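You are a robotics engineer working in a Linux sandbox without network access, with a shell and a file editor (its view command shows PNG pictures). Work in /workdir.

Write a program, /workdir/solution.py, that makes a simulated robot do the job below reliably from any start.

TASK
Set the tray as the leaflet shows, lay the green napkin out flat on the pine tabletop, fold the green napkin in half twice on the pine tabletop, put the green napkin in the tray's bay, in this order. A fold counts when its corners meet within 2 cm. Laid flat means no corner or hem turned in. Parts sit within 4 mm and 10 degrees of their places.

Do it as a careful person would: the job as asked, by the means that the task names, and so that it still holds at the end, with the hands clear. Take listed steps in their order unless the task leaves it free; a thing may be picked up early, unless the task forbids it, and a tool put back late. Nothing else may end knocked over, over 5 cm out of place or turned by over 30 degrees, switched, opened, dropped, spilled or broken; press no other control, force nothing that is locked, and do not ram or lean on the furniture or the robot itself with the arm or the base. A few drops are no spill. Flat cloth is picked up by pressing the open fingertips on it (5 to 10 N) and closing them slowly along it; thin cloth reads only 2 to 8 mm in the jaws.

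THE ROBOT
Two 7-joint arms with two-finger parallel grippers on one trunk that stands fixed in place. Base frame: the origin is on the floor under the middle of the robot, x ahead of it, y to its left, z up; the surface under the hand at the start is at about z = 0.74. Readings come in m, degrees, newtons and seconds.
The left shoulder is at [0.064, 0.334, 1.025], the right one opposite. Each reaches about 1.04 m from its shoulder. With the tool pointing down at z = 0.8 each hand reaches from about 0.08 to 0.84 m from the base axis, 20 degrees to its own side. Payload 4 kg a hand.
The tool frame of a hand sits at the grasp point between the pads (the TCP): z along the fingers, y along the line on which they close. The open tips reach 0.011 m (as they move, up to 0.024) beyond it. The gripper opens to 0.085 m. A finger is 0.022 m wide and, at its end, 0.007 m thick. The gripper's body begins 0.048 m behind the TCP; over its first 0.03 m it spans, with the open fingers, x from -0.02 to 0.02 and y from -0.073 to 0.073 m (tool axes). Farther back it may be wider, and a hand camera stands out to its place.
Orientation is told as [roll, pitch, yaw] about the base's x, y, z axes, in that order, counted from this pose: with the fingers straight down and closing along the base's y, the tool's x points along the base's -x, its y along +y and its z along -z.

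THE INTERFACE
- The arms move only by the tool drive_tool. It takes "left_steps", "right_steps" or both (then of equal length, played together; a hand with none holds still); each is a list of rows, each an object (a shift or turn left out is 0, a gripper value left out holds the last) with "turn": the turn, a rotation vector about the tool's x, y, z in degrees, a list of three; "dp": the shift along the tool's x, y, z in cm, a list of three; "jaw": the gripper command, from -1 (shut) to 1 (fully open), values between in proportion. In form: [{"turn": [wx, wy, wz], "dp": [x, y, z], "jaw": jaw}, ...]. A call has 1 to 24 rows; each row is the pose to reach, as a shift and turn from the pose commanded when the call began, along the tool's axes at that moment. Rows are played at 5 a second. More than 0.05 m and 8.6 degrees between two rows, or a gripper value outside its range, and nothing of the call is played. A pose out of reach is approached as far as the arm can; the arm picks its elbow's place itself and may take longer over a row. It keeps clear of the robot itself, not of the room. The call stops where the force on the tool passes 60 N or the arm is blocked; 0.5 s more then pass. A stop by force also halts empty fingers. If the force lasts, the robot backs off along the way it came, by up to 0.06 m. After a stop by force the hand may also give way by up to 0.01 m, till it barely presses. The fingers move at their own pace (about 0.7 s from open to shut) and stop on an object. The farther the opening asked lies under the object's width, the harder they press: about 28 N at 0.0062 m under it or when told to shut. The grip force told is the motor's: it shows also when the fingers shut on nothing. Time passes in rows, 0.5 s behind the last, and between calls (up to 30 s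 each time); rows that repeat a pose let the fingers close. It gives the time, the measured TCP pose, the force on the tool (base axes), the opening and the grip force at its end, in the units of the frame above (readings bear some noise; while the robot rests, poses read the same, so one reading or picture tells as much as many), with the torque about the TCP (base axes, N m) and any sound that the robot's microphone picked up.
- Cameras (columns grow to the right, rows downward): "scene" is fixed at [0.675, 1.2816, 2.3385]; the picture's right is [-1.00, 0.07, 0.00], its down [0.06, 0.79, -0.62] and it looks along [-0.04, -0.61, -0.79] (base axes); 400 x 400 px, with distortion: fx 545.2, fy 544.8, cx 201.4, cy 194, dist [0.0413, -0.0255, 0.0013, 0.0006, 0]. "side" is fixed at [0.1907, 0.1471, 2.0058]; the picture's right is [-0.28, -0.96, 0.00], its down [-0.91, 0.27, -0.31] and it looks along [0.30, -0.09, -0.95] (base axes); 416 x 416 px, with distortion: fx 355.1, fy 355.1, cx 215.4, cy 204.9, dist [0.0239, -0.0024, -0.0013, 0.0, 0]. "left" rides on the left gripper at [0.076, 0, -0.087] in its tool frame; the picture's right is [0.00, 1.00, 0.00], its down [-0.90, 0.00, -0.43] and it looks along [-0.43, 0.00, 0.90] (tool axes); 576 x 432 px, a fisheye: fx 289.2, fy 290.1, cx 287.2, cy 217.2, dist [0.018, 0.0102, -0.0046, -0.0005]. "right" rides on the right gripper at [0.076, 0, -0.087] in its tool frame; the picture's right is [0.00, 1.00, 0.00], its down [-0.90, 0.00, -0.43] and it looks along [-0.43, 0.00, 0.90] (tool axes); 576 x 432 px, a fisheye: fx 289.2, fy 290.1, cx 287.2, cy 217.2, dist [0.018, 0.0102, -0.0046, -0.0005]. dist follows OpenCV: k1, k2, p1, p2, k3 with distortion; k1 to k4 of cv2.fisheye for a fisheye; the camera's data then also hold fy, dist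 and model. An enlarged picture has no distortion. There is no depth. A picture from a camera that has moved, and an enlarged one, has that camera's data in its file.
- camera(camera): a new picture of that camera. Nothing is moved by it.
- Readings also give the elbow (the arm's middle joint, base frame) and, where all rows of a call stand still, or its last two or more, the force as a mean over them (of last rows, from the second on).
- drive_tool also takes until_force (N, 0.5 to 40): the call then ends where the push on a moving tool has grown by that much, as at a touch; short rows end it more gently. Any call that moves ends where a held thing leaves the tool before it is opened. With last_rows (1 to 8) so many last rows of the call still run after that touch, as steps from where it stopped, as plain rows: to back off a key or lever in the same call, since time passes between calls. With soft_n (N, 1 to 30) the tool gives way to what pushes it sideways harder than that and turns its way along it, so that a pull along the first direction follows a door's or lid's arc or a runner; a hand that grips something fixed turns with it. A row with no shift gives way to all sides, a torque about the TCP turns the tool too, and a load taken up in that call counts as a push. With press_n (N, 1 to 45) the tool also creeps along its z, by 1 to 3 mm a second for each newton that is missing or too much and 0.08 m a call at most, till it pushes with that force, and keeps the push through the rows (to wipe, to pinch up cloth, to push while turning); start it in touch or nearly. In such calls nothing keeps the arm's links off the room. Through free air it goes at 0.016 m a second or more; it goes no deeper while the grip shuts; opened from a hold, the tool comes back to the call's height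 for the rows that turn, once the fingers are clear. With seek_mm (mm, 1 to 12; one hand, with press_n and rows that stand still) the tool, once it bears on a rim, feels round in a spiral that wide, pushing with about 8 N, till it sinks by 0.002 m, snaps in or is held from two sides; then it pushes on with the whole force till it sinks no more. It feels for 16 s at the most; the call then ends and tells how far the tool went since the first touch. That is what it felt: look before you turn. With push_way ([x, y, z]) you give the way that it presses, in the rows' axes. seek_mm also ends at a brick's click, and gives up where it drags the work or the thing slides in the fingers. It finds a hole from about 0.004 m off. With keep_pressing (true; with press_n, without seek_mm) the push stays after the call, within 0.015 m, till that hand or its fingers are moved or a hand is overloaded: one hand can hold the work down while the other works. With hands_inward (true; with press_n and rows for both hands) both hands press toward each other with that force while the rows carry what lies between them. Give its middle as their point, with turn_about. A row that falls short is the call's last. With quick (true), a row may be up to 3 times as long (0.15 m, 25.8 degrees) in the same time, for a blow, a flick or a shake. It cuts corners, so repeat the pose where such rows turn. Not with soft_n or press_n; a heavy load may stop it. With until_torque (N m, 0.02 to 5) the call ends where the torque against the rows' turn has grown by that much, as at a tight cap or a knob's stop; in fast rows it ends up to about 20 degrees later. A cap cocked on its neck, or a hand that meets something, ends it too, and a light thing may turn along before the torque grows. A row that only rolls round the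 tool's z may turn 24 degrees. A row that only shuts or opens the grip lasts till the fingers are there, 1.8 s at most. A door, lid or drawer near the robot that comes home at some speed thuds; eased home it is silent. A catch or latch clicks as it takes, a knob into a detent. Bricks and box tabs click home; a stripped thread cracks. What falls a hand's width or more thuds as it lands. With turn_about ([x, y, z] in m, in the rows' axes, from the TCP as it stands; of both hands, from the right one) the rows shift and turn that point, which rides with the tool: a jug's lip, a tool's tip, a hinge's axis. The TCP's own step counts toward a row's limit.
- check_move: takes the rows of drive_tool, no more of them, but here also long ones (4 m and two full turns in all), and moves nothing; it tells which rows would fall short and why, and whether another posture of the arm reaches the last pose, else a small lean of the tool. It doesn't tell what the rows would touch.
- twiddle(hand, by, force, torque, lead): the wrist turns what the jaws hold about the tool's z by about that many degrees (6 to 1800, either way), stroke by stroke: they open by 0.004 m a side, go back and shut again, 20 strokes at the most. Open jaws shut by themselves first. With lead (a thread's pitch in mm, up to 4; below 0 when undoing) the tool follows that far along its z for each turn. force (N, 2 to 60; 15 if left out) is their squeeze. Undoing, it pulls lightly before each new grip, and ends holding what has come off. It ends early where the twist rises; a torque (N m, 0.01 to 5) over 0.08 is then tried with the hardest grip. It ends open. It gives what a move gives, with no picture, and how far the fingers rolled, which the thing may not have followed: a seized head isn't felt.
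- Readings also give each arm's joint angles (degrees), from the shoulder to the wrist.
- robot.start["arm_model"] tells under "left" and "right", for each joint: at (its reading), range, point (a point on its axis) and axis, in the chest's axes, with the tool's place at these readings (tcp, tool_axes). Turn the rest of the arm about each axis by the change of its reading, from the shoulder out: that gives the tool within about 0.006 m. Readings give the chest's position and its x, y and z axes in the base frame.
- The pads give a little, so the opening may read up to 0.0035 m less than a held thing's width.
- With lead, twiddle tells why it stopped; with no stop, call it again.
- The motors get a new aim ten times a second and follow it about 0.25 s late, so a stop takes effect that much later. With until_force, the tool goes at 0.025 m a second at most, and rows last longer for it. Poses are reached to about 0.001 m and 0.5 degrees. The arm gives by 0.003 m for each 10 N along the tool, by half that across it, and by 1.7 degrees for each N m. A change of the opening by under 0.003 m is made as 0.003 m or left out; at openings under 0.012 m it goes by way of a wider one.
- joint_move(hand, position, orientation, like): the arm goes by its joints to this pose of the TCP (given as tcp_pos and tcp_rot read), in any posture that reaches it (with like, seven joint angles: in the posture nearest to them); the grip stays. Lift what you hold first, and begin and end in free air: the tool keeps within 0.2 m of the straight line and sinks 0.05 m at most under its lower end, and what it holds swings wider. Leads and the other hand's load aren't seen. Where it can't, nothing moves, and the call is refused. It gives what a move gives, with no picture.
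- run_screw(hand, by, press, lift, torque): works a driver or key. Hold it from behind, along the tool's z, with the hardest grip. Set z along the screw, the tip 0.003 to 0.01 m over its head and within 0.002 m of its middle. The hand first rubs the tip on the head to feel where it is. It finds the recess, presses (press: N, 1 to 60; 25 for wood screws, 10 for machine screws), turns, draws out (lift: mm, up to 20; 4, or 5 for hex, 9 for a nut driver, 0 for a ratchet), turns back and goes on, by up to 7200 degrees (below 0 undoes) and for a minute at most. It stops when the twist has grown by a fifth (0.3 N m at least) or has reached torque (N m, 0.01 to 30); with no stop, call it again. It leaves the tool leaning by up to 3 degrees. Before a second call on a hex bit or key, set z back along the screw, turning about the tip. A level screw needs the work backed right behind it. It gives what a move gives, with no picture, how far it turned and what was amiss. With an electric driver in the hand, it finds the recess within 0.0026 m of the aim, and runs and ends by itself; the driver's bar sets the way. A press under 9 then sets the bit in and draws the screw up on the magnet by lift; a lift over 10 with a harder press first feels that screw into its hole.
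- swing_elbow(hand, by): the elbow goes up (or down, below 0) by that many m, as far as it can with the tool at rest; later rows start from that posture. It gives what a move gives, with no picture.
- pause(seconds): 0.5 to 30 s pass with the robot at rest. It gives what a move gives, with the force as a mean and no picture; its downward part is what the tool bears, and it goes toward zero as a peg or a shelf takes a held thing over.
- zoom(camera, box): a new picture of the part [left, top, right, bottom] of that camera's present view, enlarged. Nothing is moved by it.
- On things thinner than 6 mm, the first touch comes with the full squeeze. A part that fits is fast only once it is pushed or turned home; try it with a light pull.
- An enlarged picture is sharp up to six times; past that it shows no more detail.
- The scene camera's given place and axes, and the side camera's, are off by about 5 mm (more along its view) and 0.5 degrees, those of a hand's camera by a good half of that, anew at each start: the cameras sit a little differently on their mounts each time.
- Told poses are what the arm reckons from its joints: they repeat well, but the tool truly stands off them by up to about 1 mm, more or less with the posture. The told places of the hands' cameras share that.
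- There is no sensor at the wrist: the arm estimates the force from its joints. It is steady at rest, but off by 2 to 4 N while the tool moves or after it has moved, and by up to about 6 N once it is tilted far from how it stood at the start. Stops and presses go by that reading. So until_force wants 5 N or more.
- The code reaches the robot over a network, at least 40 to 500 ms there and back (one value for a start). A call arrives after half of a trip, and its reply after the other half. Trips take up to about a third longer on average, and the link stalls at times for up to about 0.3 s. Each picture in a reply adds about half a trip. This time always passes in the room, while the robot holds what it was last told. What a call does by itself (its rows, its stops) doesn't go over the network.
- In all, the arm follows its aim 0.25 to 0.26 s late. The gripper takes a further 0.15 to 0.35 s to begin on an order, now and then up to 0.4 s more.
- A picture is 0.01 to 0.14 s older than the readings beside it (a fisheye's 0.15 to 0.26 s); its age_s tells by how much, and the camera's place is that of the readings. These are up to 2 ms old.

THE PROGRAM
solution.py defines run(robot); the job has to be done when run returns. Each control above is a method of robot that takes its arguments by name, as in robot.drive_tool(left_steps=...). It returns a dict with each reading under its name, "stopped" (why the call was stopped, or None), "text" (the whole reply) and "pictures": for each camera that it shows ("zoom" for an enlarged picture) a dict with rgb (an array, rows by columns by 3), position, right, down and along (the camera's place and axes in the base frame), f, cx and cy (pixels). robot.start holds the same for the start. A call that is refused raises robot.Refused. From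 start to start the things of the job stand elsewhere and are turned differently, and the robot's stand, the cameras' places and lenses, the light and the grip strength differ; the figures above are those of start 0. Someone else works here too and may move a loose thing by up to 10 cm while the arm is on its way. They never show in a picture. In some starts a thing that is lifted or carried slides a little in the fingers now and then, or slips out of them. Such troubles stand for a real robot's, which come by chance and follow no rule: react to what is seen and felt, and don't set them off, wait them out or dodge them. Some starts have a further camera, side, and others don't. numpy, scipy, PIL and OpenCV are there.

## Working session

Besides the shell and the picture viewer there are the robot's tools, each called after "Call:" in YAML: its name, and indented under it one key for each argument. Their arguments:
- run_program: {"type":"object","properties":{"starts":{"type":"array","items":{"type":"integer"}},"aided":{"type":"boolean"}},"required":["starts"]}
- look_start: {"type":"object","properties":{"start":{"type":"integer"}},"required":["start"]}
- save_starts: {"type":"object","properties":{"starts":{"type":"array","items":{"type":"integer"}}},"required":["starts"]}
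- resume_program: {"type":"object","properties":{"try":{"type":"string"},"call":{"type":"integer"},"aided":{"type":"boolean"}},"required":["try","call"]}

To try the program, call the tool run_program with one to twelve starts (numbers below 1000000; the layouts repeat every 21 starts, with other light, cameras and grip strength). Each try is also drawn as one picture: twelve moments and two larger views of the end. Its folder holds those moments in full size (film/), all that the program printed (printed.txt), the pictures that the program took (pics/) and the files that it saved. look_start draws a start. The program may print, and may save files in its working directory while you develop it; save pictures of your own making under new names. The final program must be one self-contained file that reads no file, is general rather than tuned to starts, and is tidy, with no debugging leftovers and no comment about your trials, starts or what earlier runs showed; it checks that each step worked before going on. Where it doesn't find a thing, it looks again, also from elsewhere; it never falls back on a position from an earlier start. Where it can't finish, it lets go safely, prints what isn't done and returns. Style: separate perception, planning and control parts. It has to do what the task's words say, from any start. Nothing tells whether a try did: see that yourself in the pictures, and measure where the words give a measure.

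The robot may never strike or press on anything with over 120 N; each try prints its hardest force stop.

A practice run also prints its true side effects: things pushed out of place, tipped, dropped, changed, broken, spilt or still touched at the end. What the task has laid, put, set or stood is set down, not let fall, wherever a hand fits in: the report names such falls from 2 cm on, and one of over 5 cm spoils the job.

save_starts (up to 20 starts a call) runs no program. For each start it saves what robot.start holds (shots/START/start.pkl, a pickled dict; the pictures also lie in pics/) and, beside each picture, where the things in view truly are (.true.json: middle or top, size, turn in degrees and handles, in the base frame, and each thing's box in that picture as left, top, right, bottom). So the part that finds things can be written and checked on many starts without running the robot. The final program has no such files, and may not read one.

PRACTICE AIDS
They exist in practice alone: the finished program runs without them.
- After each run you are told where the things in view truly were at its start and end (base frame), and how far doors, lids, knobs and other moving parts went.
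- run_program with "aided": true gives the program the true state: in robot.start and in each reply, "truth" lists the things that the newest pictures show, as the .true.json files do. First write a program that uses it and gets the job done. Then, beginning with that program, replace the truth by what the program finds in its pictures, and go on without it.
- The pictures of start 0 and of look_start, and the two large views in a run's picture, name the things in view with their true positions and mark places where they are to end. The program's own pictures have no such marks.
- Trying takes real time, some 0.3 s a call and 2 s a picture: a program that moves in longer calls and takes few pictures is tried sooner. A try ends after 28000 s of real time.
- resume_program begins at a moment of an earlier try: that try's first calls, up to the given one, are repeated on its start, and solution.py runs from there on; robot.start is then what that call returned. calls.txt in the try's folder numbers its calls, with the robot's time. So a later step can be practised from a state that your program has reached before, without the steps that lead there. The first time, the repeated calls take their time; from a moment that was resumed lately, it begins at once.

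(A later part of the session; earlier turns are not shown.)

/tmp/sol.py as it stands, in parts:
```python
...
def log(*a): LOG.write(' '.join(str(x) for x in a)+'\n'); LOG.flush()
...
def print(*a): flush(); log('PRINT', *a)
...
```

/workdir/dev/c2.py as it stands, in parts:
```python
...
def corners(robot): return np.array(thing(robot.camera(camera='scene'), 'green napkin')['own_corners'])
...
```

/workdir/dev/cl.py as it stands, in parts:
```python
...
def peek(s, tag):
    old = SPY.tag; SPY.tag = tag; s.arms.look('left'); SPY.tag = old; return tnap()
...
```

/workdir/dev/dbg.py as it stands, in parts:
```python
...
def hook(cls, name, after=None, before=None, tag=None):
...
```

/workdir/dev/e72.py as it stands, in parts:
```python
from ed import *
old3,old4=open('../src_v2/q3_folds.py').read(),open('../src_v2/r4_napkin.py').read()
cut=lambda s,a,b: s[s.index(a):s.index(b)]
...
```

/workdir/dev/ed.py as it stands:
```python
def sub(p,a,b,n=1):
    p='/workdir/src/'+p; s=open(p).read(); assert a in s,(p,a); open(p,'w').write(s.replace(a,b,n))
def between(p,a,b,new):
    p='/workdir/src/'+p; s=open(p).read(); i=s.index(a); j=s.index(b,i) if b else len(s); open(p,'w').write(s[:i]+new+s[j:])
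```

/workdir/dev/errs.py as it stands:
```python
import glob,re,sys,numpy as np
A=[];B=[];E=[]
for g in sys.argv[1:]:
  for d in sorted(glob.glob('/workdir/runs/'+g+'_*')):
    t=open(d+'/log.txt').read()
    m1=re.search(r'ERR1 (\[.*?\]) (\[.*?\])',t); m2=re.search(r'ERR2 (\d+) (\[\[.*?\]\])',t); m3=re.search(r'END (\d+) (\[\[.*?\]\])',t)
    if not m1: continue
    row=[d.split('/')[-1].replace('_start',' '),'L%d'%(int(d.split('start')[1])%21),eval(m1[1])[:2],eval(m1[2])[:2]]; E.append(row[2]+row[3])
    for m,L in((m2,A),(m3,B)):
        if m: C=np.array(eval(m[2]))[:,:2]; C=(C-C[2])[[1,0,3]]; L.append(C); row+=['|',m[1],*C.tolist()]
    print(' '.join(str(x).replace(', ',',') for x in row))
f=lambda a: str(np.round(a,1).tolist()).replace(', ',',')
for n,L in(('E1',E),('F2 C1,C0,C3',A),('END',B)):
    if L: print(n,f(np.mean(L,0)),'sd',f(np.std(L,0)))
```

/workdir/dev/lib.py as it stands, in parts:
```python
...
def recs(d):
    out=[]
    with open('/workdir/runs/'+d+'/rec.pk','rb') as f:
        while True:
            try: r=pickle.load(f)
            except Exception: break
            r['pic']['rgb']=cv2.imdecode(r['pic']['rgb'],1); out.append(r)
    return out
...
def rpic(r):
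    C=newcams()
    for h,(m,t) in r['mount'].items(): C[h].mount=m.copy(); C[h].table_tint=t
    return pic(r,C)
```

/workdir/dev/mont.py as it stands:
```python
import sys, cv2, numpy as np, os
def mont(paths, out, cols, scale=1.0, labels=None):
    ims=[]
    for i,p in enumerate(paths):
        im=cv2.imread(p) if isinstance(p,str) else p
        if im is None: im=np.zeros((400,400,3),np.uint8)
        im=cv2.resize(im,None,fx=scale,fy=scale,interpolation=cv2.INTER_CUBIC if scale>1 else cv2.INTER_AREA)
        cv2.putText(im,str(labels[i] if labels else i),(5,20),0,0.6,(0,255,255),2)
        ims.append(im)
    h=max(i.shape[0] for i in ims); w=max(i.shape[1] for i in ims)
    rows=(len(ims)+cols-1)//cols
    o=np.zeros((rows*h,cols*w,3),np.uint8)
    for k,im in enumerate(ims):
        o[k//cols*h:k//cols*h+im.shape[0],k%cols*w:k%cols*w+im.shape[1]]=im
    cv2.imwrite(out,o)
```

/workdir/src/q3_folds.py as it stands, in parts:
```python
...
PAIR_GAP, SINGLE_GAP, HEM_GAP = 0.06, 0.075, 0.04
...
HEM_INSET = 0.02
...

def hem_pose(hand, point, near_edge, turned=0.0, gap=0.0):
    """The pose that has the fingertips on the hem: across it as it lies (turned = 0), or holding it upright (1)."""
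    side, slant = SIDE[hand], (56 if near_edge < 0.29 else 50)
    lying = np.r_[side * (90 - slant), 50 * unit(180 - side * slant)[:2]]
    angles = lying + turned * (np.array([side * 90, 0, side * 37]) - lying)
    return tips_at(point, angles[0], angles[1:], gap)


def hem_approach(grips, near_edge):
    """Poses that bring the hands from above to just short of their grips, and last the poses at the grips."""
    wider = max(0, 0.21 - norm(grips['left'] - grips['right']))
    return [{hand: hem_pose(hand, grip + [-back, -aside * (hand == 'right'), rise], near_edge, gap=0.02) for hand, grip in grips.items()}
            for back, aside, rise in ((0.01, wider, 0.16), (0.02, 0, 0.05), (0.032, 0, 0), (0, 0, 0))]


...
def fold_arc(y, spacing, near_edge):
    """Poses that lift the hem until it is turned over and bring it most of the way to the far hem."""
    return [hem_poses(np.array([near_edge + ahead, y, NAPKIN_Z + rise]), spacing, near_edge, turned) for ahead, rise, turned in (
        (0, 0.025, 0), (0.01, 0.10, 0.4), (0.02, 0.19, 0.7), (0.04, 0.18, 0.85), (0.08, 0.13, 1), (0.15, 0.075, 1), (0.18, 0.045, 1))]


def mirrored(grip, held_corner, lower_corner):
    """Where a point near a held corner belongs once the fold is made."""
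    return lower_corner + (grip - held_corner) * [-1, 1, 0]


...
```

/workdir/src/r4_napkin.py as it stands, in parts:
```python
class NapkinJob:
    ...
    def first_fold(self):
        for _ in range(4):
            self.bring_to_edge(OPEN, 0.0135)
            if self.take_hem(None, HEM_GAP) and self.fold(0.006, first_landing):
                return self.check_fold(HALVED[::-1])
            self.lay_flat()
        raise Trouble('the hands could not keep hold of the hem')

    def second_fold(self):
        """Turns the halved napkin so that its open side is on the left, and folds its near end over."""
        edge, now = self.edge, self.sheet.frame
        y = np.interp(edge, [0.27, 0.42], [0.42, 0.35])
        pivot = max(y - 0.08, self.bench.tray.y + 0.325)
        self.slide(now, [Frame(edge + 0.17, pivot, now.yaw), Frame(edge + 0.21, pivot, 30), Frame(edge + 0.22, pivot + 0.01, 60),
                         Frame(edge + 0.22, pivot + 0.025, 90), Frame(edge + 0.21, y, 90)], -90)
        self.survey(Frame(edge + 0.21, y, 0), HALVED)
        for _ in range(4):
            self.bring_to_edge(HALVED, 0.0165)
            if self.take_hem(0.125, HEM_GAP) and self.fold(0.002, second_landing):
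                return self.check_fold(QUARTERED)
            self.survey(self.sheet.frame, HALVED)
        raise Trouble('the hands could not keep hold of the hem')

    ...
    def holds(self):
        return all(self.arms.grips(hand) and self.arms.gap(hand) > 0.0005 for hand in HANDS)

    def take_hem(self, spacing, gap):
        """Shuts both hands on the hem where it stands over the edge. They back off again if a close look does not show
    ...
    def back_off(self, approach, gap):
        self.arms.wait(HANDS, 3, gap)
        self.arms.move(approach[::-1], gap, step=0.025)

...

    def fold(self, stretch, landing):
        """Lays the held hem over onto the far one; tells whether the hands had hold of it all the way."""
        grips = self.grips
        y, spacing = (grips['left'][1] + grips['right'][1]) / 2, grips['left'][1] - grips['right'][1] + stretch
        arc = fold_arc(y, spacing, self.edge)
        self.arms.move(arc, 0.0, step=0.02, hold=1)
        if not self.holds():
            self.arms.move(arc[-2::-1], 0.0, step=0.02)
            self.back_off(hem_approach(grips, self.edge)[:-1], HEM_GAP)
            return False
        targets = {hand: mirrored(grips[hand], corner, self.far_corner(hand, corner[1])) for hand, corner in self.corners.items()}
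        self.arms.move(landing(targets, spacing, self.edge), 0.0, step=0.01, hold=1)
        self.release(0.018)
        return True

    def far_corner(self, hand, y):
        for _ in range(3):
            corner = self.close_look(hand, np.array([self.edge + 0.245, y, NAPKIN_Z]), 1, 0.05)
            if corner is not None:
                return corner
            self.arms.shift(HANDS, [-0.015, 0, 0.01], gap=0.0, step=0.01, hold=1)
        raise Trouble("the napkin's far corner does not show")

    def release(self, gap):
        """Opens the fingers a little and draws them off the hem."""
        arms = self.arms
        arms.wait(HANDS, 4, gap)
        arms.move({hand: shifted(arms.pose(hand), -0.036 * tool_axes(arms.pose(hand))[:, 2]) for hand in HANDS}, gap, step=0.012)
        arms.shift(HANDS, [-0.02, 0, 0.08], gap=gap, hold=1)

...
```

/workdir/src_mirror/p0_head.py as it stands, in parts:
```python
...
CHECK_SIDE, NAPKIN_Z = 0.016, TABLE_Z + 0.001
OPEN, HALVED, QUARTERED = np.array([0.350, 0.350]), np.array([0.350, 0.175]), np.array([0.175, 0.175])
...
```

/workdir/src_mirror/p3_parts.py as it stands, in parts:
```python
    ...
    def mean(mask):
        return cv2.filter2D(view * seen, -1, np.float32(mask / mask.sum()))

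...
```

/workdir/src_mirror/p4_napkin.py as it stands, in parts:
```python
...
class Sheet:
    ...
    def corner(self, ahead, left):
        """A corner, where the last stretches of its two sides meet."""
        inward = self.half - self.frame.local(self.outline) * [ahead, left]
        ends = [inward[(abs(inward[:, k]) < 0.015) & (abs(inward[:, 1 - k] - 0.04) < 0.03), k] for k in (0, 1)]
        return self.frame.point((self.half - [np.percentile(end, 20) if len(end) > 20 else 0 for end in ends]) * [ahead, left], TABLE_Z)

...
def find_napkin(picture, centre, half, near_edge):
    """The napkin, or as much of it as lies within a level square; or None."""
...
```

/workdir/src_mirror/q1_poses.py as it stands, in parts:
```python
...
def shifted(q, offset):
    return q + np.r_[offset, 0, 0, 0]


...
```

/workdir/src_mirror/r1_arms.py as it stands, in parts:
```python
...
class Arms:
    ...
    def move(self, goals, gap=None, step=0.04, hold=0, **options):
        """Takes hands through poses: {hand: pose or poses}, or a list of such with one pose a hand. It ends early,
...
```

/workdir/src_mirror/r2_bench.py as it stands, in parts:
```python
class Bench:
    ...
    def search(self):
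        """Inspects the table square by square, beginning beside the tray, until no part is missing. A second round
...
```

```bash
cd /workdir/dev; cat > e73.py <<'EOF'
from ed import *
between('r4_napkin.py','    def fold(','    def far_corner','''    def fold(self, spacing, landing):
        """Lays the held hem over onto the far one, with the hands that far apart; tells whether they had hold of it all
        the way. The lower layer slides a little as the fold tightens, so they aim again just before they land."""
        grips = self.grips
        arc = fold_arc((grips['left'][1] + grips['right'][1]) / 2, spacing, self.edge)
        self.arms.move(arc, 0.0, step=0.02, hold=1)
        if not self.holds():
            self.arms.move(arc[-2::-1], 0.0, step=0.02)
            self.back_off(hem_approach(grips, self.edge)[:-1], HEM_GAP)
            return False
        for short in (0.018, 0):
            targets = {hand: mirrored(grips[hand], corner, self.far_corner(hand, corner[1])) for hand, corner in self.corners.items()}
            goals = landing(targets, spacing, self.edge)
            self.arms.move({hand: shifted(q, [-short, 0, short / 3]) for hand, q in goals.items()}, 0.0, step=0.01, hold=1)
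        self.release(0.018)
        return True

''')
sub('r4_napkin.py','''            if self.take_hem(None, HEM_GAP) and self.fold(0.006, first_landing):''','''            if self.take_hem(None, HEM_GAP) and self.fold(taut_spacing(self.grips), first_landing):''')
sub('r4_napkin.py','self.fold(0.002, second_landing)','self.fold(0.127, second_landing)')
sub('q3_folds.py','def hem_pose(','''def taut_spacing(grips):
    """How far apart the hands hold the open napkin's hem, so that it is drawn straight even if it lay in ripples."""
    return max(grips['left'][1] - grips['right'][1], OPEN[1] - 2 * HEM_INSET + 0.002) + 0.006


def hem_pose(''')
open('cl.py','a').write('''hook(NapkinJob, 'release', None, lambda s, g: peek(s, 'pre') is None)
''')
EOF
python e73.py; cd ..; python dev/mock.py dbg.py cl.py notray.py | tail -4 | cut -c1-250; dev/build.sh dev/dbg.py dev/cl.py dev/notray.py
```

```text
first_fold k2 E233 | S [161, 350] 0 [350, 350] rag 0 ov [14, 14] cnr -14 cnr -14 F 0 0 hem [2.0, 2.0]  cnr 245 cnr 245 FL dy 0.0 sk 0.0 cy 5.0 cs 4.5 cnr 245 cnr 245 FL dy -5.0 sk 0.0 cy 0.0 cs 4.5 J 53 -20 76 E401 | S [160, 350] 0 [175, 350] rag 0 o
second_fold k11 E228 | S [210, 373] 0 [350, 175] rag 0 ov [-35, -35] E171 | S [158, 373] 0 [350, 175] rag 0 ov [17, 17] cnr -17 F 0 0 hem [2.0, 2.0]  cnr 245 cnr 245 J 53 -20 76 E351 | S [160, 373] 0 [175, 175] rag 0 ov [-73, -73] t108 n90
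put_in_bay k18 E196 | S [150, 373] 0 [175, 175] rag 0 ov [-62, -62] E159 | S [70, 373] 0 [175, 175] rag 0 ov [17, 17] cnr -17 F 0 0 hem [2.0, 2.0]  J 53 -20 76 t165 n131
end t 165.70000000000002 cpu 8 elbow y -0.249
2109 solution.py
```

Call:
run_program:
  starts: [2155,2156,2157,2158,2160,2163,2164,2165,2170,2171,2175,2191]
  aided: true

```text
start 2155: the program ran to its end; ended at 415 s after 176 calls; force stops 0; side effects: none; picture: runs/047_start2155/film.png
truly, at the start (base frame, m): copper cup middle [0.784, -0.32, 0.76], turned -102.0 degrees; copper cup middle [0.622, -0.323, 0.76], turned -176.0 degrees; salt shaker middle [0.567, -0.222, 0.769], turned -25.0 degrees; pepper shaker middle [0.4, -0.275, 0.769], turned -156.0 degrees; mini white pumpkin middle [0.394, -0.371, 0.76], turned 73.0 degrees; mini orange pumpkin middle [0.468, -0.265, 0.761], turned -83.0 degrees; thanks card middle [0.784, -0.198, 0.776], turned -126.0 degrees; votive candle middle [0.537, -0.283, 0.774], turned -179.0 degrees; votive candle middle [0.698, -0.378, 0.774], turned -86.0 degrees; green napkin middle [0.503, 0.275, 0.74], its own corners [[0.378, 0.499, 0.741], [0.296, 0.158, 0.717], [0.621, 0.059, 0.741], [0.715, 0.4, 0.741]], 100% lying open; pine tabletop top [0.64, 0.1, 0.74], turned -90.0 degrees; tray's bay top [0.484, -0.07, 0.748], turned -90.0 degrees; guest tray middle [0.545, -0.07, 0.753], turned -90.0 degrees; card block middle [0.784, -0.198, 0.748], turned -126.0 degrees; tray leaflet middle [0.844, 0.126, 0.873], turned -91.0 degrees
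truly, at the end (base frame, m): copper cup middle [0.784, -0.32, 0.76], turned -102.0 degrees; copper cup middle [0.622, -0.323, 0.76], turned -176.0 degrees; salt shaker middle [0.567, -0.222, 0.769], turned -25.0 degrees; pepper shaker middle [0.4, -0.275, 0.769], turned -156.0 degrees; mini white pumpkin middle [0.394, -0.371, 0.76], turned 73.0 degrees; mini orange pumpkin middle [0.468, -0.265, 0.761], turned -83.0 degrees; thanks card middle [0.784, -0.198, 0.776], turned -126.0 degrees; votive candle middle [0.537, -0.283, 0.774], turned -179.0 degrees; votive candle middle [0.698, -0.378, 0.774], turned -86.0 degrees; green napkin middle [0.489, -0.071, 0.752], its own corners [[0.408, 0.005, 0.752], [0.406, 0.001, 0.751], [0.393, 0.006, 0.75], [0.406, -0.003, 0.753]], 27% lying open; pine tabletop top [0.64, 0.1, 0.74], turned -90.0 degrees; tray's bay top [0.484, -0.07, 0.748], turned -90.0 degrees; guest tray middle [0.545, -0.07, 0.753], turned -90.0 degrees; card block middle [0.784, -0.198, 0.748], turned -126.0 degrees

start 2156: the program ran to its end; ended at 353 s after 168 calls; force stops 0; side effects: none; picture: runs/047_start2156/film.png
truly, at the start (base frame, m): copper cup middle [0.823, -0.339, 0.76], turned 17.0 degrees; copper cup middle [0.668, -0.323, 0.76], turned -154.0 degrees; salt shaker middle [0.458, -0.374, 0.769], turned 165.0 degrees; pepper shaker middle [0.538, -0.406, 0.769], turned 18.0 degrees; mini white pumpkin middle [0.583, -0.314, 0.76], turned -145.0 degrees; mini orange pumpkin middle [0.517, -0.301, 0.761], turned -81.0 degrees; thanks card middle [0.749, -0.302, 0.776], turned -96.0 degrees; votive candle middle [0.462, -0.507, 0.774], turned 23.0 degrees; votive candle middle [0.672, -0.415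, 0.774], turned 179.0 degrees; green napkin middle [0.616, 0.219, 0.74], its own corners [[0.488, 0.442, 0.741], [0.399, 0.1, 0.741], [0.737, 0.006, 0.741], [0.826, 0.347, 0.741]], 100% lying open; pine tabletop top [0.69, 0.05, 0.74], turned -90.0 degrees; tray's bay top [0.534, -0.12, 0.748], turned -90.0 degrees; guest tray middle [0.595, -0.12, 0.753], turned -90.0 degrees; card block middle [0.749, -0.302, 0.748], turned -96.0 degrees
truly, at the end (base frame, m): copper cup middle [0.823, -0.339, 0.76], turned 17.0 degrees; copper cup middle [0.668, -0.323, 0.76], turned -154.0 degrees; salt shaker middle [0.458, -0.374, 0.769], turned 165.0 degrees; pepper shaker middle [0.538, -0.406, 0.769], turned 18.0 degrees; mini white pumpkin middle [0.583, -0.314, 0.76], turned -145.0 degrees; mini orange pumpkin middle [0.517, -0.301, 0.761], turned -81.0 degrees; thanks card middle [0.749, -0.302, 0.776], turned -96.0 degrees; votive candle middle [0.462, -0.507, 0.774], turned 23.0 degrees; votive candle middle [0.672, -0.415, 0.774], turned 179.0 degrees; green napkin middle [0.53, -0.134, 0.752], its own corners [[0.453, -0.056, 0.751], [0.453, -0.056, 0.75], [0.441, -0.05, 0.75], [0.449, -0.064, 0.753]], 27% lying open; pine tabletop top [0.69, 0.05, 0.74], turned -90.0 degrees; tray's bay top [0.534, -0.12, 0.748], turned -90.0 degrees; guest tray middle [0.595, -0.12, 0.753], turned -90.0 degrees; card block middle [0.749, -0.302, 0.748], turned -96.0 degrees; tray leaflet middle [0.893, -0.025, 0.873], turned -91.0 degrees

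start 2157: the program ran to its end; ended at 331 s after 162 calls; force stops 0; side effects: none; picture: runs/047_start2157/film.png
truly, at the start (base frame, m): copper cup middle [0.393, -0.367, 0.76], turned 88.0 degrees; copper cup middle [0.576, -0.309, 0.76], turned 65.0 degrees; salt shaker middle [0.407, -0.25, 0.769], turned -78.0 degrees; pepper shaker middle [0.601, -0.432, 0.769], turned -162.0 degrees; mini white pumpkin middle [0.467, -0.413, 0.76], turned -144.0 degrees; mini orange pumpkin middle [0.499, -0.249, 0.761], turned -95.0 degrees; thanks card middle [0.749, -0.31, 0.776], turned -109.0 degrees; votive candle middle [0.862, -0.257, 0.774], turned -27.0 degrees; votive candle middle [0.738, -0.436, 0.774], turned -114.0 degrees; green napkin middle [0.552, 0.316, 0.74], its own corners [[0.379, 0.506, 0.741], [0.366, 0.153, 0.741], [0.717, 0.134, 0.741], [0.729, 0.487, 0.741]], 100% lying open; pine tabletop top [0.64, 0.1, 0.74], turned -90.0 degrees; tray's bay top [0.484, -0.07, 0.748], turned -90.0 degrees; guest tray middle [0.545, -0.07, 0.753], turned -90.0 degrees; card block middle [0.749, -0.31, 0.748], turned -109.0 degrees; tray leaflet middle [0.849, 0.05, 0.873], turned -90.0 degrees
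truly, at the end (base frame, m): copper cup middle [0.393, -0.367, 0.76], turned 88.0 degrees; copper cup middle [0.576, -0.309, 0.76], turned 65.0 degrees; salt shaker middle [0.407, -0.25, 0.769], turned -78.0 degrees; pepper shaker middle [0.601, -0.432, 0.769], turned -162.0 degrees; mini white pumpkin middle [0.467, -0.413, 0.76], turned -144.0 degrees; mini orange pumpkin middle [0.499, -0.249, 0.761], turned -95.0 degrees; thanks card middle [0.749, -0.31, 0.776], turned -109.0 degrees; votive candle middle [0.862, -0.257, 0.774], turned -27.0 degrees; votive candle middle [0.738, -0.436, 0.774], turned -114.0 degrees; green napkin middle [0.491, -0.058, 0.753], its own corners [[0.395, 0.01, 0.752], [0.409, 0.015, 0.75], [0.397, 0.016, 0.749], [0.403, 0.009, 0.753]], 26% lying open; pine tabletop top [0.64, 0.1, 0.74], turned -90.0 degrees; tray's bay top [0.484, -0.07, 0.748], turned -90.0 degrees; guest tray middle [0.545, -0.07, 0.753], turned -90.0 degrees; card block middle [0.749, -0.31, 0.748], turned -109.0 degrees; tray leaflet middle [0.849, 0.05, 0.873], turned -90.0 degrees

start 2158: the program ran to its end; ended at 349 s after 170 calls; force stops 0; side effects: none; picture: runs/047_start2158/film.png
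truly, at the start (base frame, m): copper cup middle [0.711, -0.3, 0.76], turned -128.0 degrees; copper cup middle [0.347, -0.411, 0.76], turned -74.0 degrees; salt shaker middle [0.569, -0.274, 0.769], turned 119.0 degrees; pepper shaker middle [0.33, -0.316, 0.769], turned 64.0 degrees; mini white pumpkin middle [0.612, -0.423, 0.76], turned -25.0 degrees; mini orange pumpkin middle [0.409, -0.23, 0.761], turned -112.0 degrees; thanks card middle [0.646, -0.284, 0.776], turned -90.0 degrees; votive candle middle [0.466, -0.305, 0.774], turned 120.0 degrees; votive candle middle [0.454, -0.43, 0.774], turned 77.0 degrees; green napkin middle [0.483, 0.231, 0.741], its own corners [[0.34, 0.444, 0.741], [0.275, 0.097, 0.741], [0.617, 0.045, 0.77], [0.684, 0.372, 0.741]], 100% lying open; pine tabletop top [0.59, 0.1, 0.74], turned -90.0 degrees; tray's bay top [0.434, -0.07, 0.748], turned -90.0 degrees; card block middle [0.646, -0.284, 0.748], turned -90.0 degrees; guest tray middle [0.495, -0.07, 0.753], turned -90.0 degrees; tray leaflet middle [0.799, 0.05, 0.873], turned -90.0 degrees
truly, at the end (base frame, m): copper cup middle [0.711, -0.3, 0.76], turned -128.0 degrees; copper cup middle [0.347, -0.411, 0.76], turned -74.0 degrees; salt shaker middle [0.569, -0.274, 0.769], turned 119.0 degrees; pepper shaker middle [0.33, -0.316, 0.769], turned 64.0 degrees; mini white pumpkin middle [0.612, -0.423, 0.76], turned -25.0 degrees; mini orange pumpkin middle [0.409, -0.23, 0.761], turned -112.0 degrees; thanks card middle [0.646, -0.284, 0.776], turned -90.0 degrees; votive candle middle [0.466, -0.305, 0.774], turned 120.0 degrees; votive candle middle [0.454, -0.43, 0.774], turned 77.0 degrees; green napkin middle [0.439, -0.07, 0.752], its own corners [[0.363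, 0.01, 0.751], [0.356, -0.001, 0.75], [0.343, 0.003, 0.75], [0.352, -0.002, 0.753]], 27% lying open; pine tabletop top [0.59, 0.1, 0.74], turned -90.0 degrees; tray's bay top [0.434, -0.07, 0.748], turned -90.0 degrees; guest tray middle [0.495, -0.07, 0.753], turned -90.0 degrees; card block middle [0.646, -0.284, 0.748], turned -90.0 degrees; tray leaflet middle [0.799, 0.05, 0.873], turned -90.0 degrees

start 2160: the program ran to its end; ended at 365 s after 166 calls; force stops 0; side effects: none; picture: runs/047_start2160/film.png
truly, at the start (base frame, m): copper cup middle [0.638, -0.241, 0.76], turned -69.0 degrees; copper cup middle [0.703, -0.387, 0.76], turned 73.0 degrees; salt shaker middle [0.474, -0.324, 0.769], turned 88.0 degrees; pepper shaker middle [0.625, -0.308, 0.769], turned 128.0 degrees; mini white pumpkin middle [0.602, -0.414, 0.76], turned 115.0 degrees; mini orange pumpkin middle [0.524, -0.243, 0.761], turned -82.0 degrees; thanks card middle [0.806, -0.31, 0.776], turned -88.0 degrees; votive candle middle [0.884, -0.233, 0.774], turned 67.0 degrees; votive candle middle [0.528, -0.447, 0.774], turned -59.0 degrees; green napkin middle [0.617, 0.315, 0.74], its own corners [[0.391, 0.433, 0.73], [0.5, 0.098, 0.741], [0.835, 0.201, 0.741], [0.725, 0.536, 0.741]], 100% lying open; pine tabletop top [0.74, 0.1, 0.74], turned -90.0 degrees; tray's bay top [0.584, -0.07, 0.748], turned -90.0 degrees; guest tray middle [0.645, -0.07, 0.753], turned -90.0 degrees; card block middle [0.806, -0.31, 0.748], turned -88.0 degrees
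truly, at the end (base frame, m): copper cup middle [0.638, -0.241, 0.76], turned -69.0 degrees; copper cup middle [0.703, -0.387, 0.76], turned 73.0 degrees; salt shaker middle [0.474, -0.324, 0.769], turned 88.0 degrees; pepper shaker middle [0.625, -0.308, 0.769], turned 128.0 degrees; mini white pumpkin middle [0.602, -0.414, 0.76], turned 115.0 degrees; mini orange pumpkin middle [0.524, -0.243, 0.761], turned -82.0 degrees; thanks card middle [0.806, -0.31, 0.776], turned -88.0 degrees; votive candle middle [0.884, -0.233, 0.774], turned 67.0 degrees; votive candle middle [0.528, -0.447, 0.774], turned -59.0 degrees; green napkin middle [0.579, -0.081, 0.752], its own corners [[0.502, -0.004, 0.752], [0.498, -0.004, 0.751], [0.49, 0.003, 0.75], [0.499, -0.007, 0.752]], 27% lying open; pine tabletop top [0.74, 0.1, 0.74], turned -90.0 degrees; tray's bay top [0.584, -0.07, 0.748], turned -90.0 degrees; guest tray middle [0.645, -0.07, 0.753], turned -90.0 degrees; card block middle [0.806, -0.31, 0.748], turned -88.0 degrees; tray leaflet middle [0.949, 0.05, 0.873], turned -90.0 degrees

start 2163: the program ran to its end; ended at 389 s after 168 calls; force stops 0; side effects: none; picture: runs/047_start2163/film.png
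truly, at the start (base frame, m): copper cup middle [0.554, -0.364, 0.76], turned -65.0 degrees; copper cup middle [0.787, -0.336, 0.76], turned 67.0 degrees; salt shaker middle [0.378, -0.364, 0.769], turned -26.0 degrees; pepper shaker middle [0.375, -0.511, 0.769], turned -60.0 degrees; mini white pumpkin middle [0.466, -0.447, 0.76], turned -93.0 degrees; mini orange pumpkin middle [0.438, -0.367, 0.761], turned -81.0 degrees; thanks card middle [0.695, -0.387, 0.776], turned -85.0 degrees; votive candle middle [0.484, -0.529, 0.774], turned 29.0 degrees; votive candle middle [0.536, -0.444, 0.774], turned 42.0 degrees; green napkin middle [0.523, 0.172, 0.74], its own corners [[0.335, 0.347, 0.741], [0.351, -0.006, 0.741], [0.702, 0.003, 0.741], [0.686, 0.356, 0.741]], 100% lying open; pine tabletop top [0.64, 0.0, 0.74], turned -90.0 degrees; tray's bay top [0.484, -0.17, 0.748], turned -90.0 degrees; card block middle [0.695, -0.387, 0.748], turned -85.0 degrees; guest tray middle [0.545, -0.17, 0.753], turned -90.0 degrees; tray leaflet middle [0.849, -0.05, 0.873], turned -90.0 degrees
truly, at the end (base frame, m): copper cup middle [0.554, -0.364, 0.76], turned -65.0 degrees; copper cup middle [0.787, -0.336, 0.76], turned 67.0 degrees; salt shaker middle [0.378, -0.364, 0.769], turned -26.0 degrees; pepper shaker middle [0.375, -0.511, 0.769], turned -60.0 degrees; mini white pumpkin middle [0.466, -0.447, 0.76], turned -93.0 degrees; mini orange pumpkin middle [0.438, -0.367, 0.761], turned -81.0 degrees; thanks card middle [0.695, -0.387, 0.776], turned -85.0 degrees; votive candle middle [0.484, -0.529, 0.774], turned 29.0 degrees; votive candle middle [0.536, -0.444, 0.774], turned 42.0 degrees; green napkin middle [0.482, -0.186, 0.752], its own corners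 [[0.399, -0.101, 0.752], [0.406, -0.103, 0.75], [0.399, -0.097, 0.75], [0.403, -0.112, 0.752]], 26% lying open; pine tabletop top [0.64, 0.0, 0.74], turned -90.0 degrees; tray's bay top [0.484, -0.17, 0.748], turned -90.0 degrees; guest tray middle [0.545, -0.17, 0.753], turned -90.0 degrees; tray leaflet middle [0.849, -0.05, 0.873], turned -90.0 degrees; card block middle [0.695, -0.387, 0.748], turned -85.0 degrees

start 2164: the program ran to its end; ended at 366 s after 170 calls; force stops 0; side effects: none; picture: runs/047_start2164/film.png
truly, at the start (base frame, m): copper cup middle [0.538, -0.326, 0.76], turned -163.0 degrees; copper cup middle [0.67, -0.308, 0.76], turned -92.0 degrees; salt shaker middle [0.78, -0.417, 0.769], turned 62.0 degrees; pepper shaker middle [0.64, -0.226, 0.769], turned -43.0 degrees; mini white pumpkin middle [0.563, -0.245, 0.76], turned 74.0 degrees; mini orange pumpkin middle [0.453, -0.255, 0.761], turned -104.0 degrees; thanks card middle [0.784, -0.288, 0.776], turned -87.0 degrees; votive candle middle [0.454, -0.333, 0.774], turned 83.0 degrees; votive candle middle [0.469, -0.428, 0.774], turned 79.0 degrees; green napkin middle [0.61, 0.215, 0.741], its own corners [[0.467, 0.428, 0.741], [0.403, 0.08, 0.741], [0.747, 0.048, 0.781], [0.81, 0.354, 0.744]], 100% lying open; pine tabletop top [0.69, 0.1, 0.74], turned -90.0 degrees; tray's bay top [0.534, -0.07, 0.748], turned -90.0 degrees; guest tray middle [0.595, -0.07, 0.753], turned -90.0 degrees; card block middle [0.784, -0.288, 0.748], turned -87.0 degrees
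truly, at the end (base frame, m): copper cup middle [0.538, -0.326, 0.76], turned -163.0 degrees; copper cup middle [0.67, -0.308, 0.76], turned -92.0 degrees; salt shaker middle [0.78, -0.417, 0.769], turned 62.0 degrees; pepper shaker middle [0.64, -0.226, 0.769], turned -43.0 degrees; mini white pumpkin middle [0.563, -0.245, 0.76], turned 74.0 degrees; mini orange pumpkin middle [0.453, -0.255, 0.761], turned -104.0 degrees; thanks card middle [0.784, -0.288, 0.776], turned -87.0 degrees; votive candle middle [0.454, -0.333, 0.774], turned 83.0 degrees; votive candle middle [0.469, -0.428, 0.774], turned 79.0 degrees; green napkin middle [0.532, -0.088, 0.752], its own corners [[0.452, -0.001, 0.755], [0.451, -0.012, 0.751], [0.449, 0.004, 0.752], [0.455, -0.016, 0.753]], 27% lying open; pine tabletop top [0.69, 0.1, 0.74], turned -90.0 degrees; tray's bay top [0.534, -0.07, 0.748], turned -90.0 degrees; guest tray middle [0.595, -0.07, 0.753], turned -90.0 degrees; card block middle [0.784, -0.288, 0.748], turned -87.0 degrees; tray leaflet middle [0.895, 0.105, 0.873], turned -90.0 degrees

start 2165: the program ran to its end; ended at 316 s after 158 calls; force stops 0; side effects: none; picture: runs/047_start2165/film.png
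truly, at the start (base frame, m): copper cup middle [0.647, -0.184, 0.76], turned 45.0 degrees; copper cup middle [0.679, -0.368, 0.76], turned 62.0 degrees; salt shaker middle [0.571, -0.277, 0.769], turned -19.0 degrees; pepper shaker middle [0.684, -0.274, 0.769], turned 87.0 degrees; mini white pumpkin middle [0.494, -0.308, 0.76], turned -145.0 degrees; mini orange pumpkin middle [0.513, -0.183, 0.761], turned -105.0 degrees; thanks card middle [0.868, -0.247, 0.776], turned -101.0 degrees; votive candle middle [0.728, -0.221, 0.774], turned -90.0 degrees; votive candle middle [0.491, -0.39, 0.774], turned -114.0 degrees; green napkin middle [0.645, 0.319, 0.74], its own corners [[0.477, 0.513, 0.741], [0.455, 0.16, 0.741], [0.805, 0.132, 0.741], [0.827, 0.484, 0.741]], 100% lying open; pine tabletop top [0.74, 0.15, 0.74], turned -90.0 degrees; tray's bay top [0.584, -0.02, 0.748], turned -90.0 degrees; guest tray middle [0.645, -0.02, 0.753], turned -90.0 degrees; card block middle [0.868, -0.247, 0.748], turned -101.0 degrees
truly, at the end (base frame, m): copper cup middle [0.647, -0.184, 0.76], turned 45.0 degrees; copper cup middle [0.679, -0.368, 0.76], turned 62.0 degrees; salt shaker middle [0.571, -0.277, 0.769], turned -19.0 degrees; pepper shaker middle [0.684, -0.274, 0.769], turned 87.0 degrees; mini white pumpkin middle [0.494, -0.308, 0.76], turned -145.0 degrees; mini orange pumpkin middle [0.513, -0.183, 0.761], turned -105.0 degrees; thanks card middle [0.868, -0.247, 0.776], turned -101.0 degrees; votive candle middle [0.728, -0.221, 0.774], turned -90.0 degrees; votive candle middle [0.491, -0.39, 0.774], turned -114.0 degrees; green napkin middle [0.582, -0.03, 0.752], its own corners [[0.505, 0.05, 0.751], [0.499, 0.046, 0.751], [0.493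, 0.056, 0.75], [0.507, 0.039, 0.752]], 27% lying open; pine tabletop top [0.74, 0.15, 0.74], turned -90.0 degrees; tray's bay top [0.584, -0.02, 0.748], turned -90.0 degrees; guest tray middle [0.645, -0.02, 0.753], turned -90.0 degrees; card block middle [0.868, -0.247, 0.748], turned -101.0 degrees; tray leaflet middle [0.949, 0.1, 0.873], turned -90.0 degrees

start 2170: the program ran to its end; ended at 378 s after 158 calls; force stops 0; side effects: none; picture: runs/047_start2170/film.png
truly, at the start (base frame, m): copper cup middle [0.383, -0.336, 0.76], turned -115.0 degrees; copper cup middle [0.587, -0.254, 0.76], turned 168.0 degrees; salt shaker middle [0.516, -0.291, 0.769], turned 90.0 degrees; pepper shaker middle [0.454, -0.352, 0.769], turned -86.0 degrees; mini white pumpkin middle [0.367, -0.241, 0.76], turned 33.0 degrees; mini orange pumpkin middle [0.459, -0.267, 0.761], turned -92.0 degrees; thanks card middle [0.703, -0.28, 0.776], turned -91.0 degrees; votive candle middle [0.804, -0.21, 0.774], turned 124.0 degrees; votive candle middle [0.613, -0.352, 0.774], turned 24.0 degrees; green napkin middle [0.524, 0.246, 0.74], its own corners [[0.307, 0.384, 0.741], [0.387, 0.04, 0.748], [0.73, 0.113, 0.741], [0.65, 0.457, 0.741]], 100% lying open; pine tabletop top [0.64, 0.1, 0.74], turned -90.0 degrees; tray's bay top [0.484, -0.07, 0.748], turned -90.0 degrees; card block middle [0.703, -0.28, 0.748], turned -91.0 degrees; guest tray middle [0.545, -0.07, 0.753], turned -90.0 degrees; tray leaflet middle [0.849, 0.05, 0.873], turned -90.0 degrees
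truly, at the end (base frame, m): copper cup middle [0.383, -0.336, 0.76], turned -115.0 degrees; copper cup middle [0.587, -0.254, 0.76], turned 168.0 degrees; salt shaker middle [0.516, -0.291, 0.769], turned 90.0 degrees; pepper shaker middle [0.454, -0.352, 0.769], turned -86.0 degrees; mini white pumpkin middle [0.367, -0.241, 0.76], turned 33.0 degrees; mini orange pumpkin middle [0.459, -0.267, 0.761], turned -92.0 degrees; thanks card middle [0.703, -0.28, 0.776], turned -91.0 degrees; votive candle middle [0.804, -0.21, 0.774], turned 124.0 degrees; votive candle middle [0.613, -0.352, 0.774], turned 24.0 degrees; green napkin middle [0.491, -0.067, 0.751], its own corners [[0.413, 0.015, 0.753], [0.419, 0.001, 0.751], [0.402, 0.018, 0.749], [0.404, 0.006, 0.755]], 27% lying open; pine tabletop top [0.64, 0.1, 0.74], turned -90.0 degrees; tray's bay top [0.486, -0.06, 0.748], turned -93.0 degrees; guest tray middle [0.547, -0.063, 0.753], turned -93.0 degrees; card block middle [0.703, -0.28, 0.748], turned -91.0 degrees; tray leaflet middle [0.849, 0.05, 0.873], turned -90.0 degrees

start 2171: the program ran to its end; ended at 327 s after 153 calls; force stops 0; side effects: none; picture: runs/047_start2171/film.png
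truly, at the start (base frame, m): copper cup middle [0.455, -0.464, 0.76], turned 3.0 degrees; copper cup middle [0.443, -0.585, 0.76], turned 118.0 degrees; salt shaker middle [0.392, -0.513, 0.769], turned -170.0 degrees; pepper shaker middle [0.395, -0.379, 0.769], turned 76.0 degrees; mini white pumpkin middle [0.674, -0.585, 0.76], turned -112.0 degrees; mini orange pumpkin middle [0.477, -0.396, 0.761], turned -92.0 degrees; thanks card middle [0.758, -0.47, 0.776], turned -112.0 degrees; votive candle middle [0.84, -0.533, 0.774], turned 131.0 degrees; votive candle middle [0.58, -0.418, 0.774], turned -136.0 degrees; green napkin middle [0.551, 0.112, 0.74], its own corners [[0.465, 0.354, 0.741], [0.347, 0.034, 0.695], [0.631, -0.105, 0.763], [0.778, 0.198, 0.741]], 100% lying open; pine tabletop top [0.69, -0.05, 0.74], turned -90.0 degrees; tray's bay top [0.534, -0.22, 0.748], turned -90.0 degrees; guest tray middle [0.595, -0.22, 0.753], turned -90.0 degrees; card block middle [0.758, -0.47, 0.748], turned -112.0 degrees
truly, at the end (base frame, m): copper cup middle [0.455, -0.464, 0.76], turned 3.0 degrees; copper cup middle [0.443, -0.585, 0.76], turned 118.0 degrees; salt shaker middle [0.392, -0.513, 0.769], turned -170.0 degrees; pepper shaker middle [0.395, -0.379, 0.769], turned 76.0 degrees; mini white pumpkin middle [0.674, -0.585, 0.76], turned -112.0 degrees; mini orange pumpkin middle [0.477, -0.396, 0.761], turned -92.0 degrees; thanks card middle [0.758, -0.47, 0.776], turned -112.0 degrees; votive candle middle [0.84, -0.533, 0.774], turned 131.0 degrees; votive candle middle [0.58, -0.418, 0.774], turned -136.0 degrees; green napkin middle [0.526, -0.227, 0.752], its own corners [[0.437, -0.146, 0.752], [0.436, -0.155, 0.75], [0.439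, -0.148, 0.749], [0.446, -0.157, 0.753]], 27% lying open; pine tabletop top [0.69, -0.05, 0.74], turned -90.0 degrees; tray's bay top [0.534, -0.22, 0.748], turned -90.0 degrees; guest tray middle [0.595, -0.22, 0.753], turned -90.0 degrees; tray leaflet middle [0.893, -0.151, 0.873], turned -90.0 degrees

start 2175: the program ran to its end; ended at 365 s after 162 calls; force stops 0; side effects: none; picture: runs/047_start2175/film.png
truly, at the start (base frame, m): copper cup middle [0.52, -0.454, 0.76], turned -143.0 degrees; copper cup middle [0.72, -0.371, 0.76], turned -10.0 degrees; salt shaker middle [0.535, -0.534, 0.769], turned 126.0 degrees; pepper shaker middle [0.333, -0.546, 0.769], turned -28.0 degrees; mini white pumpkin middle [0.335, -0.467, 0.76], turned 98.0 degrees; mini orange pumpkin middle [0.428, -0.431, 0.761], turned -106.0 degrees; thanks card middle [0.657, -0.466, 0.776], turned -91.0 degrees; votive candle middle [0.443, -0.577, 0.774], turned 81.0 degrees; votive candle middle [0.351, -0.399, 0.774], turned 75.0 degrees; green napkin middle [0.473, 0.18, 0.74], its own corners [[0.313, 0.381, 0.741], [0.277, 0.029, 0.741], [0.625, -0.012, 0.741], [0.661, 0.339, 0.741]], 100% lying open; pine tabletop top [0.59, -0.05, 0.74], turned -90.0 degrees; tray's bay top [0.434, -0.22, 0.748], turned -90.0 degrees; guest tray middle [0.495, -0.22, 0.753], turned -90.0 degrees; card block middle [0.657, -0.466, 0.748], turned -91.0 degrees
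truly, at the end (base frame, m): copper cup middle [0.52, -0.454, 0.76], turned -143.0 degrees; copper cup middle [0.72, -0.371, 0.76], turned -10.0 degrees; salt shaker middle [0.535, -0.534, 0.769], turned 126.0 degrees; pepper shaker middle [0.333, -0.546, 0.769], turned -28.0 degrees; mini white pumpkin middle [0.335, -0.467, 0.76], turned 98.0 degrees; mini orange pumpkin middle [0.428, -0.431, 0.761], turned -106.0 degrees; thanks card middle [0.657, -0.466, 0.776], turned -91.0 degrees; votive candle middle [0.443, -0.577, 0.774], turned 81.0 degrees; votive candle middle [0.35, -0.399, 0.774], turned 75.0 degrees; green napkin middle [0.438, -0.219, 0.755], its own corners [[0.351, -0.157, 0.752], [0.351, -0.157, 0.751], [0.346, -0.146, 0.752], [0.356, -0.165, 0.752]], 25% lying open; pine tabletop top [0.59, -0.05, 0.74], turned -90.0 degrees; tray's bay top [0.434, -0.22, 0.748], turned -90.0 degrees; guest tray middle [0.495, -0.22, 0.753], turned -90.0 degrees; tray leaflet middle [0.799, -0.1, 0.873], turned -90.0 degrees

start 2191: the program ran to its end; ended at 329 s after 163 calls; force stops 0; side effects: none; picture: runs/047_start2191/film.png
truly, at the start (base frame, m): copper cup middle [0.383, -0.336, 0.76], turned -115.0 degrees; copper cup middle [0.587, -0.254, 0.76], turned 168.0 degrees; salt shaker middle [0.515, -0.292, 0.769], turned 90.0 degrees; pepper shaker middle [0.453, -0.352, 0.769], turned -86.0 degrees; mini white pumpkin middle [0.367, -0.241, 0.76], turned 33.0 degrees; mini orange pumpkin middle [0.459, -0.267, 0.761], turned -92.0 degrees; thanks card middle [0.703, -0.28, 0.776], turned -91.0 degrees; votive candle middle [0.804, -0.21, 0.774], turned 124.0 degrees; votive candle middle [0.613, -0.352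, 0.774], turned 24.0 degrees; green napkin middle [0.524, 0.246, 0.74], its own corners [[0.307, 0.384, 0.741], [0.387, 0.04, 0.748], [0.73, 0.112, 0.741], [0.651, 0.456, 0.741]], 100% lying open; pine tabletop top [0.64, 0.1, 0.74], turned -90.0 degrees; tray's bay top [0.484, -0.07, 0.748], turned -90.0 degrees; guest tray middle [0.545, -0.07, 0.753], turned -90.0 degrees; card block middle [0.703, -0.28, 0.748], turned -91.0 degrees; tray leaflet middle [0.849, 0.05, 0.873], turned -90.0 degrees
truly, at the end (base frame, m): copper cup middle [0.383, -0.336, 0.76], turned -115.0 degrees; copper cup middle [0.587, -0.254, 0.76], turned 168.0 degrees; salt shaker middle [0.515, -0.292, 0.769], turned 90.0 degrees; pepper shaker middle [0.453, -0.352, 0.769], turned -86.0 degrees; mini white pumpkin middle [0.367, -0.241, 0.76], turned 33.0 degrees; mini orange pumpkin middle [0.459, -0.267, 0.761], turned -92.0 degrees; thanks card middle [0.703, -0.28, 0.776], turned -91.0 degrees; votive candle middle [0.804, -0.21, 0.774], turned 124.0 degrees; votive candle middle [0.613, -0.352, 0.774], turned 24.0 degrees; green napkin middle [0.491, -0.059, 0.752], its own corners [[0.405, 0.012, 0.752], [0.404, 0.013, 0.752], [0.398, 0.018, 0.75], [0.404, 0.011, 0.753]], 26% lying open; pine tabletop top [0.64, 0.1, 0.74], turned -90.0 degrees; tray's bay top [0.487, -0.06, 0.748], turned -93.0 degrees; guest tray middle [0.548, -0.063, 0.753], turned -93.0 degrees; card block middle [0.703, -0.28, 0.748], turned -91.0 degrees; tray leaflet middle [0.849, 0.05, 0.873], turned -90.0 degrees
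```

```bash
cd /workdir; python dev/errs.py 047; cd dev; cat > t76.py <<'EOF'
from lib import *
import glob,re
np.set_printoptions(precision=1,suppress=True,linewidth=220)
def C(r):
    o=[t for t in r['truth'] if t['name']=='green napkin']; return np.array(o[0]['own_corners'])*1000 if o else None
def per(r,c,a,s,ex):
    sh=find_napkin(rpic(r),np.r_[c[:2]/1e3,NAPKIN_Z],.09,ex); return (sh.corner(a,s)*1e3-c)[:2] if sh else np.full(2,np.nan)
X=[];Y=[]
for g in sys.argv[1:]:
  for d in sorted(glob.glob('/workdir/runs/'+g+'_*')):
    R=recs(d.split('/')[-1]); n=[k for k,r in enumerate(R) if r['tag']=='near']; p=[k for k,r in enumerate(R) if r['tag']=='pre']
    if len(n)!=6: print(d,'odd',len(n)); continue
    m=re.search(r'tray \[(\d+),.*edges \[(-\d+)',open(d+'/log.txt').read()); ex=(int(m[1])+int(m[2]))/1000
    f=lambda k: C(R[k])[[1,2]].mean(0); h=lambda k: C(R[k])[[0,3]].mean(0)
    row=np.r_[per(R[n[4]-1],h(n[4]-1),-1,1,ex),per(R[n[4]],f(n[4]),1,1,ex),per(R[n[5]],f(n[5]),1,1,ex),(f(n[5])-f(n[4]))[0],(f(p[1])-f(n[5]))[0],(f(p[1]+1)-f(p[1]))[0],(h(p[1]+1)-h(p[1]))[:2],(h(p[1]+1)-f(p[1]+1))[:2]]
    X.append(row); print(d[-4:],row.round().astype(int))
    c=lambda k,j: C(R[k])[j]
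    Y.append(np.r_[per(R[n[0]],c(n[0],3),1,1,ex),per(R[n[2]],c(n[2],3),1,1,ex),per(R[n[1]],c(n[1],2),1,-1,ex),per(R[n[3]],c(n[3],2),1,-1,ex),*[(c(b,j)-c(a,j))[:2] for j in (3,2) for a,b in((n[0],n[2]),(n[2],p[0]+1))]])
print('F2: near perc, far perc1, far perc2, farmove a b c, fall xy, centring'); print(np.mean(X,0)); print(np.std(X,0))
print('F1: L perc1 perc2, R perc1 perc2, C3 move a, b, C2 move a, b'); print(np.mean(Y,0)); print(np.std(Y,0))
EOF
python t76.py 047
```

```text
047 2155 L13 [5,-3] [9,-8] | 14 [-8,-10] [-3,-10] [-8,-11] | 16 [13,-5] [15,-1] [13,-9]
047 2156 L14 [2,3] [13,-5] | 13 [-7,-11] [-7,-5] [-12,-5] | 16 [12,-5] [12,-5] [8,-14]
047 2157 L15 [-8,4] [8,-2] | 15 [-5,-9] [-6,7] [-5,-2] | 15 [12,-1] [-2,-6] [6,-7]
047 2158 L16 [6,4] [8,-6] | 13 [-9,-7] [0,-13] [-1,-9] | 21 [13,-4] [20,8] [9,-5]
047 2160 L18 [1,4] [9,-4] | 13 [-8,-7] [-7,-6] [-7,-10] | 14 [8,-7] [12,-7] [9,-10]
047 2163 L0 [-3,-2] [5,-10] | 13 [-10,-4] [-7,7] [-12,-2] | 16 [7,-6] [0,-4] [4,-15]
047 2164 L1 [1,-5] [3,-15] | 18 [-14,-2] [-5,1] [-16,-6] | 21 [2,-16] [3,-5] [6,-20]
047 2165 L2 [-1,-1] [5,-10] | 23 [-11,-4] [-8,-7] [-13,-20] | 22 [6,-10] [12,-6] [14,-17]
047 2170 L7 [6,4] [12,-13] | 22 [-17,-12] [-8,-7] [-11,0] | 24 [17,-17] [11,-3] [2,-12]
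047 2171 L8 [-4,-4] [4,-3] | 15 [-6,-1] [4,2] [-7,-8] | 14 [-3,-8] [-2,2] [8,-10]
047 2175 L12 [1,-1] [3,-10] | 16 [-12,-1] [-10,1] [-15,-4] | 21 [5,-11] [5,-11] [10,-19]
047 2191 L7 [2,4] [4,-6] | 11 [-7,-5] [-8,-2] [-9,-5] | 10 [6,-5] [7,-6] [6,-7]
E1 [0.7,0.6,6.9,-7.7] sd [4.0,3.4,3.3,3.9]
F2 C1,C0,C3 [[-9.5,-6.1],[-5.4,-2.7],[-9.7,-6.8]] sd [[3.4,3.7],[3.8,6.1],[4.1,5.1]]
END [[8.2,-7.9],[7.8,-3.7],[7.9,-12.1]] sd [[5.3,4.6],[6.8,4.7],[3.3,4.7]]
2155 [-7  1  8  3  7  3  1 13  0 32 -2 -2 -6]
2156 [-5  7  4  7  3  6  0  6  0 23  6 -6  0]
2157 [-4 -3  7  1  6  1  0 10  1 28  1 -3  7]
2158 [-6  6  5  3  5  2  0  1  0 26  1  4 -8]
2160 [-5  4  4  1  4  0  0 10  0 28  0 -3 -4]
2163 [-6 -4  8  2  8  3  1 13  0 26  0 -4  4]
2164 [-9  2  7  0  9 -1  0  3  0 21  0 -4 -2]
2165 [ -5   1   3   0   3   1   0   7   0  28  -4  -5 -11]
2170 [-5  8  8  7  8  5  0  2  1 20  8 -1  2]
2171 [-6  1  7  0  5  2  0  4 -1 23 -2  2 -2]
2175 [-6  2  7  0  7 -1  0 13  0 26  2 -6 -1]
2191 [-8  1  4  2  6  0  0  9  0 29 -2 -5 -1]
F2: near perc, far perc1, far perc2, farmove a b c, fall xy, centring
[-5.9  2.3  5.9  2.2  5.8  1.7  0.2  7.6  0.1 25.8  0.6 -2.8 -1.7]
[1.3 3.5 1.7 2.4 1.7 2.2 0.4 4.2 0.6 3.2 3.2 3.  4.8]
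F1: L perc1 perc2, R perc1 perc2, C3 move a, b, C2 move a, b
[ 0.4 -1.4  2.1  0.3  3.7 -0.4  3.3 -2.7 -0.1 -0.2  8.2 -2.2  0.9 -0.4  5.2 -0.8]
[1.4 1.5 1.4 2.4 1.1 1.3 1.4 4.6 0.5 0.9 4.8 1.5 1.8 0.8 3.3 1.3]
```

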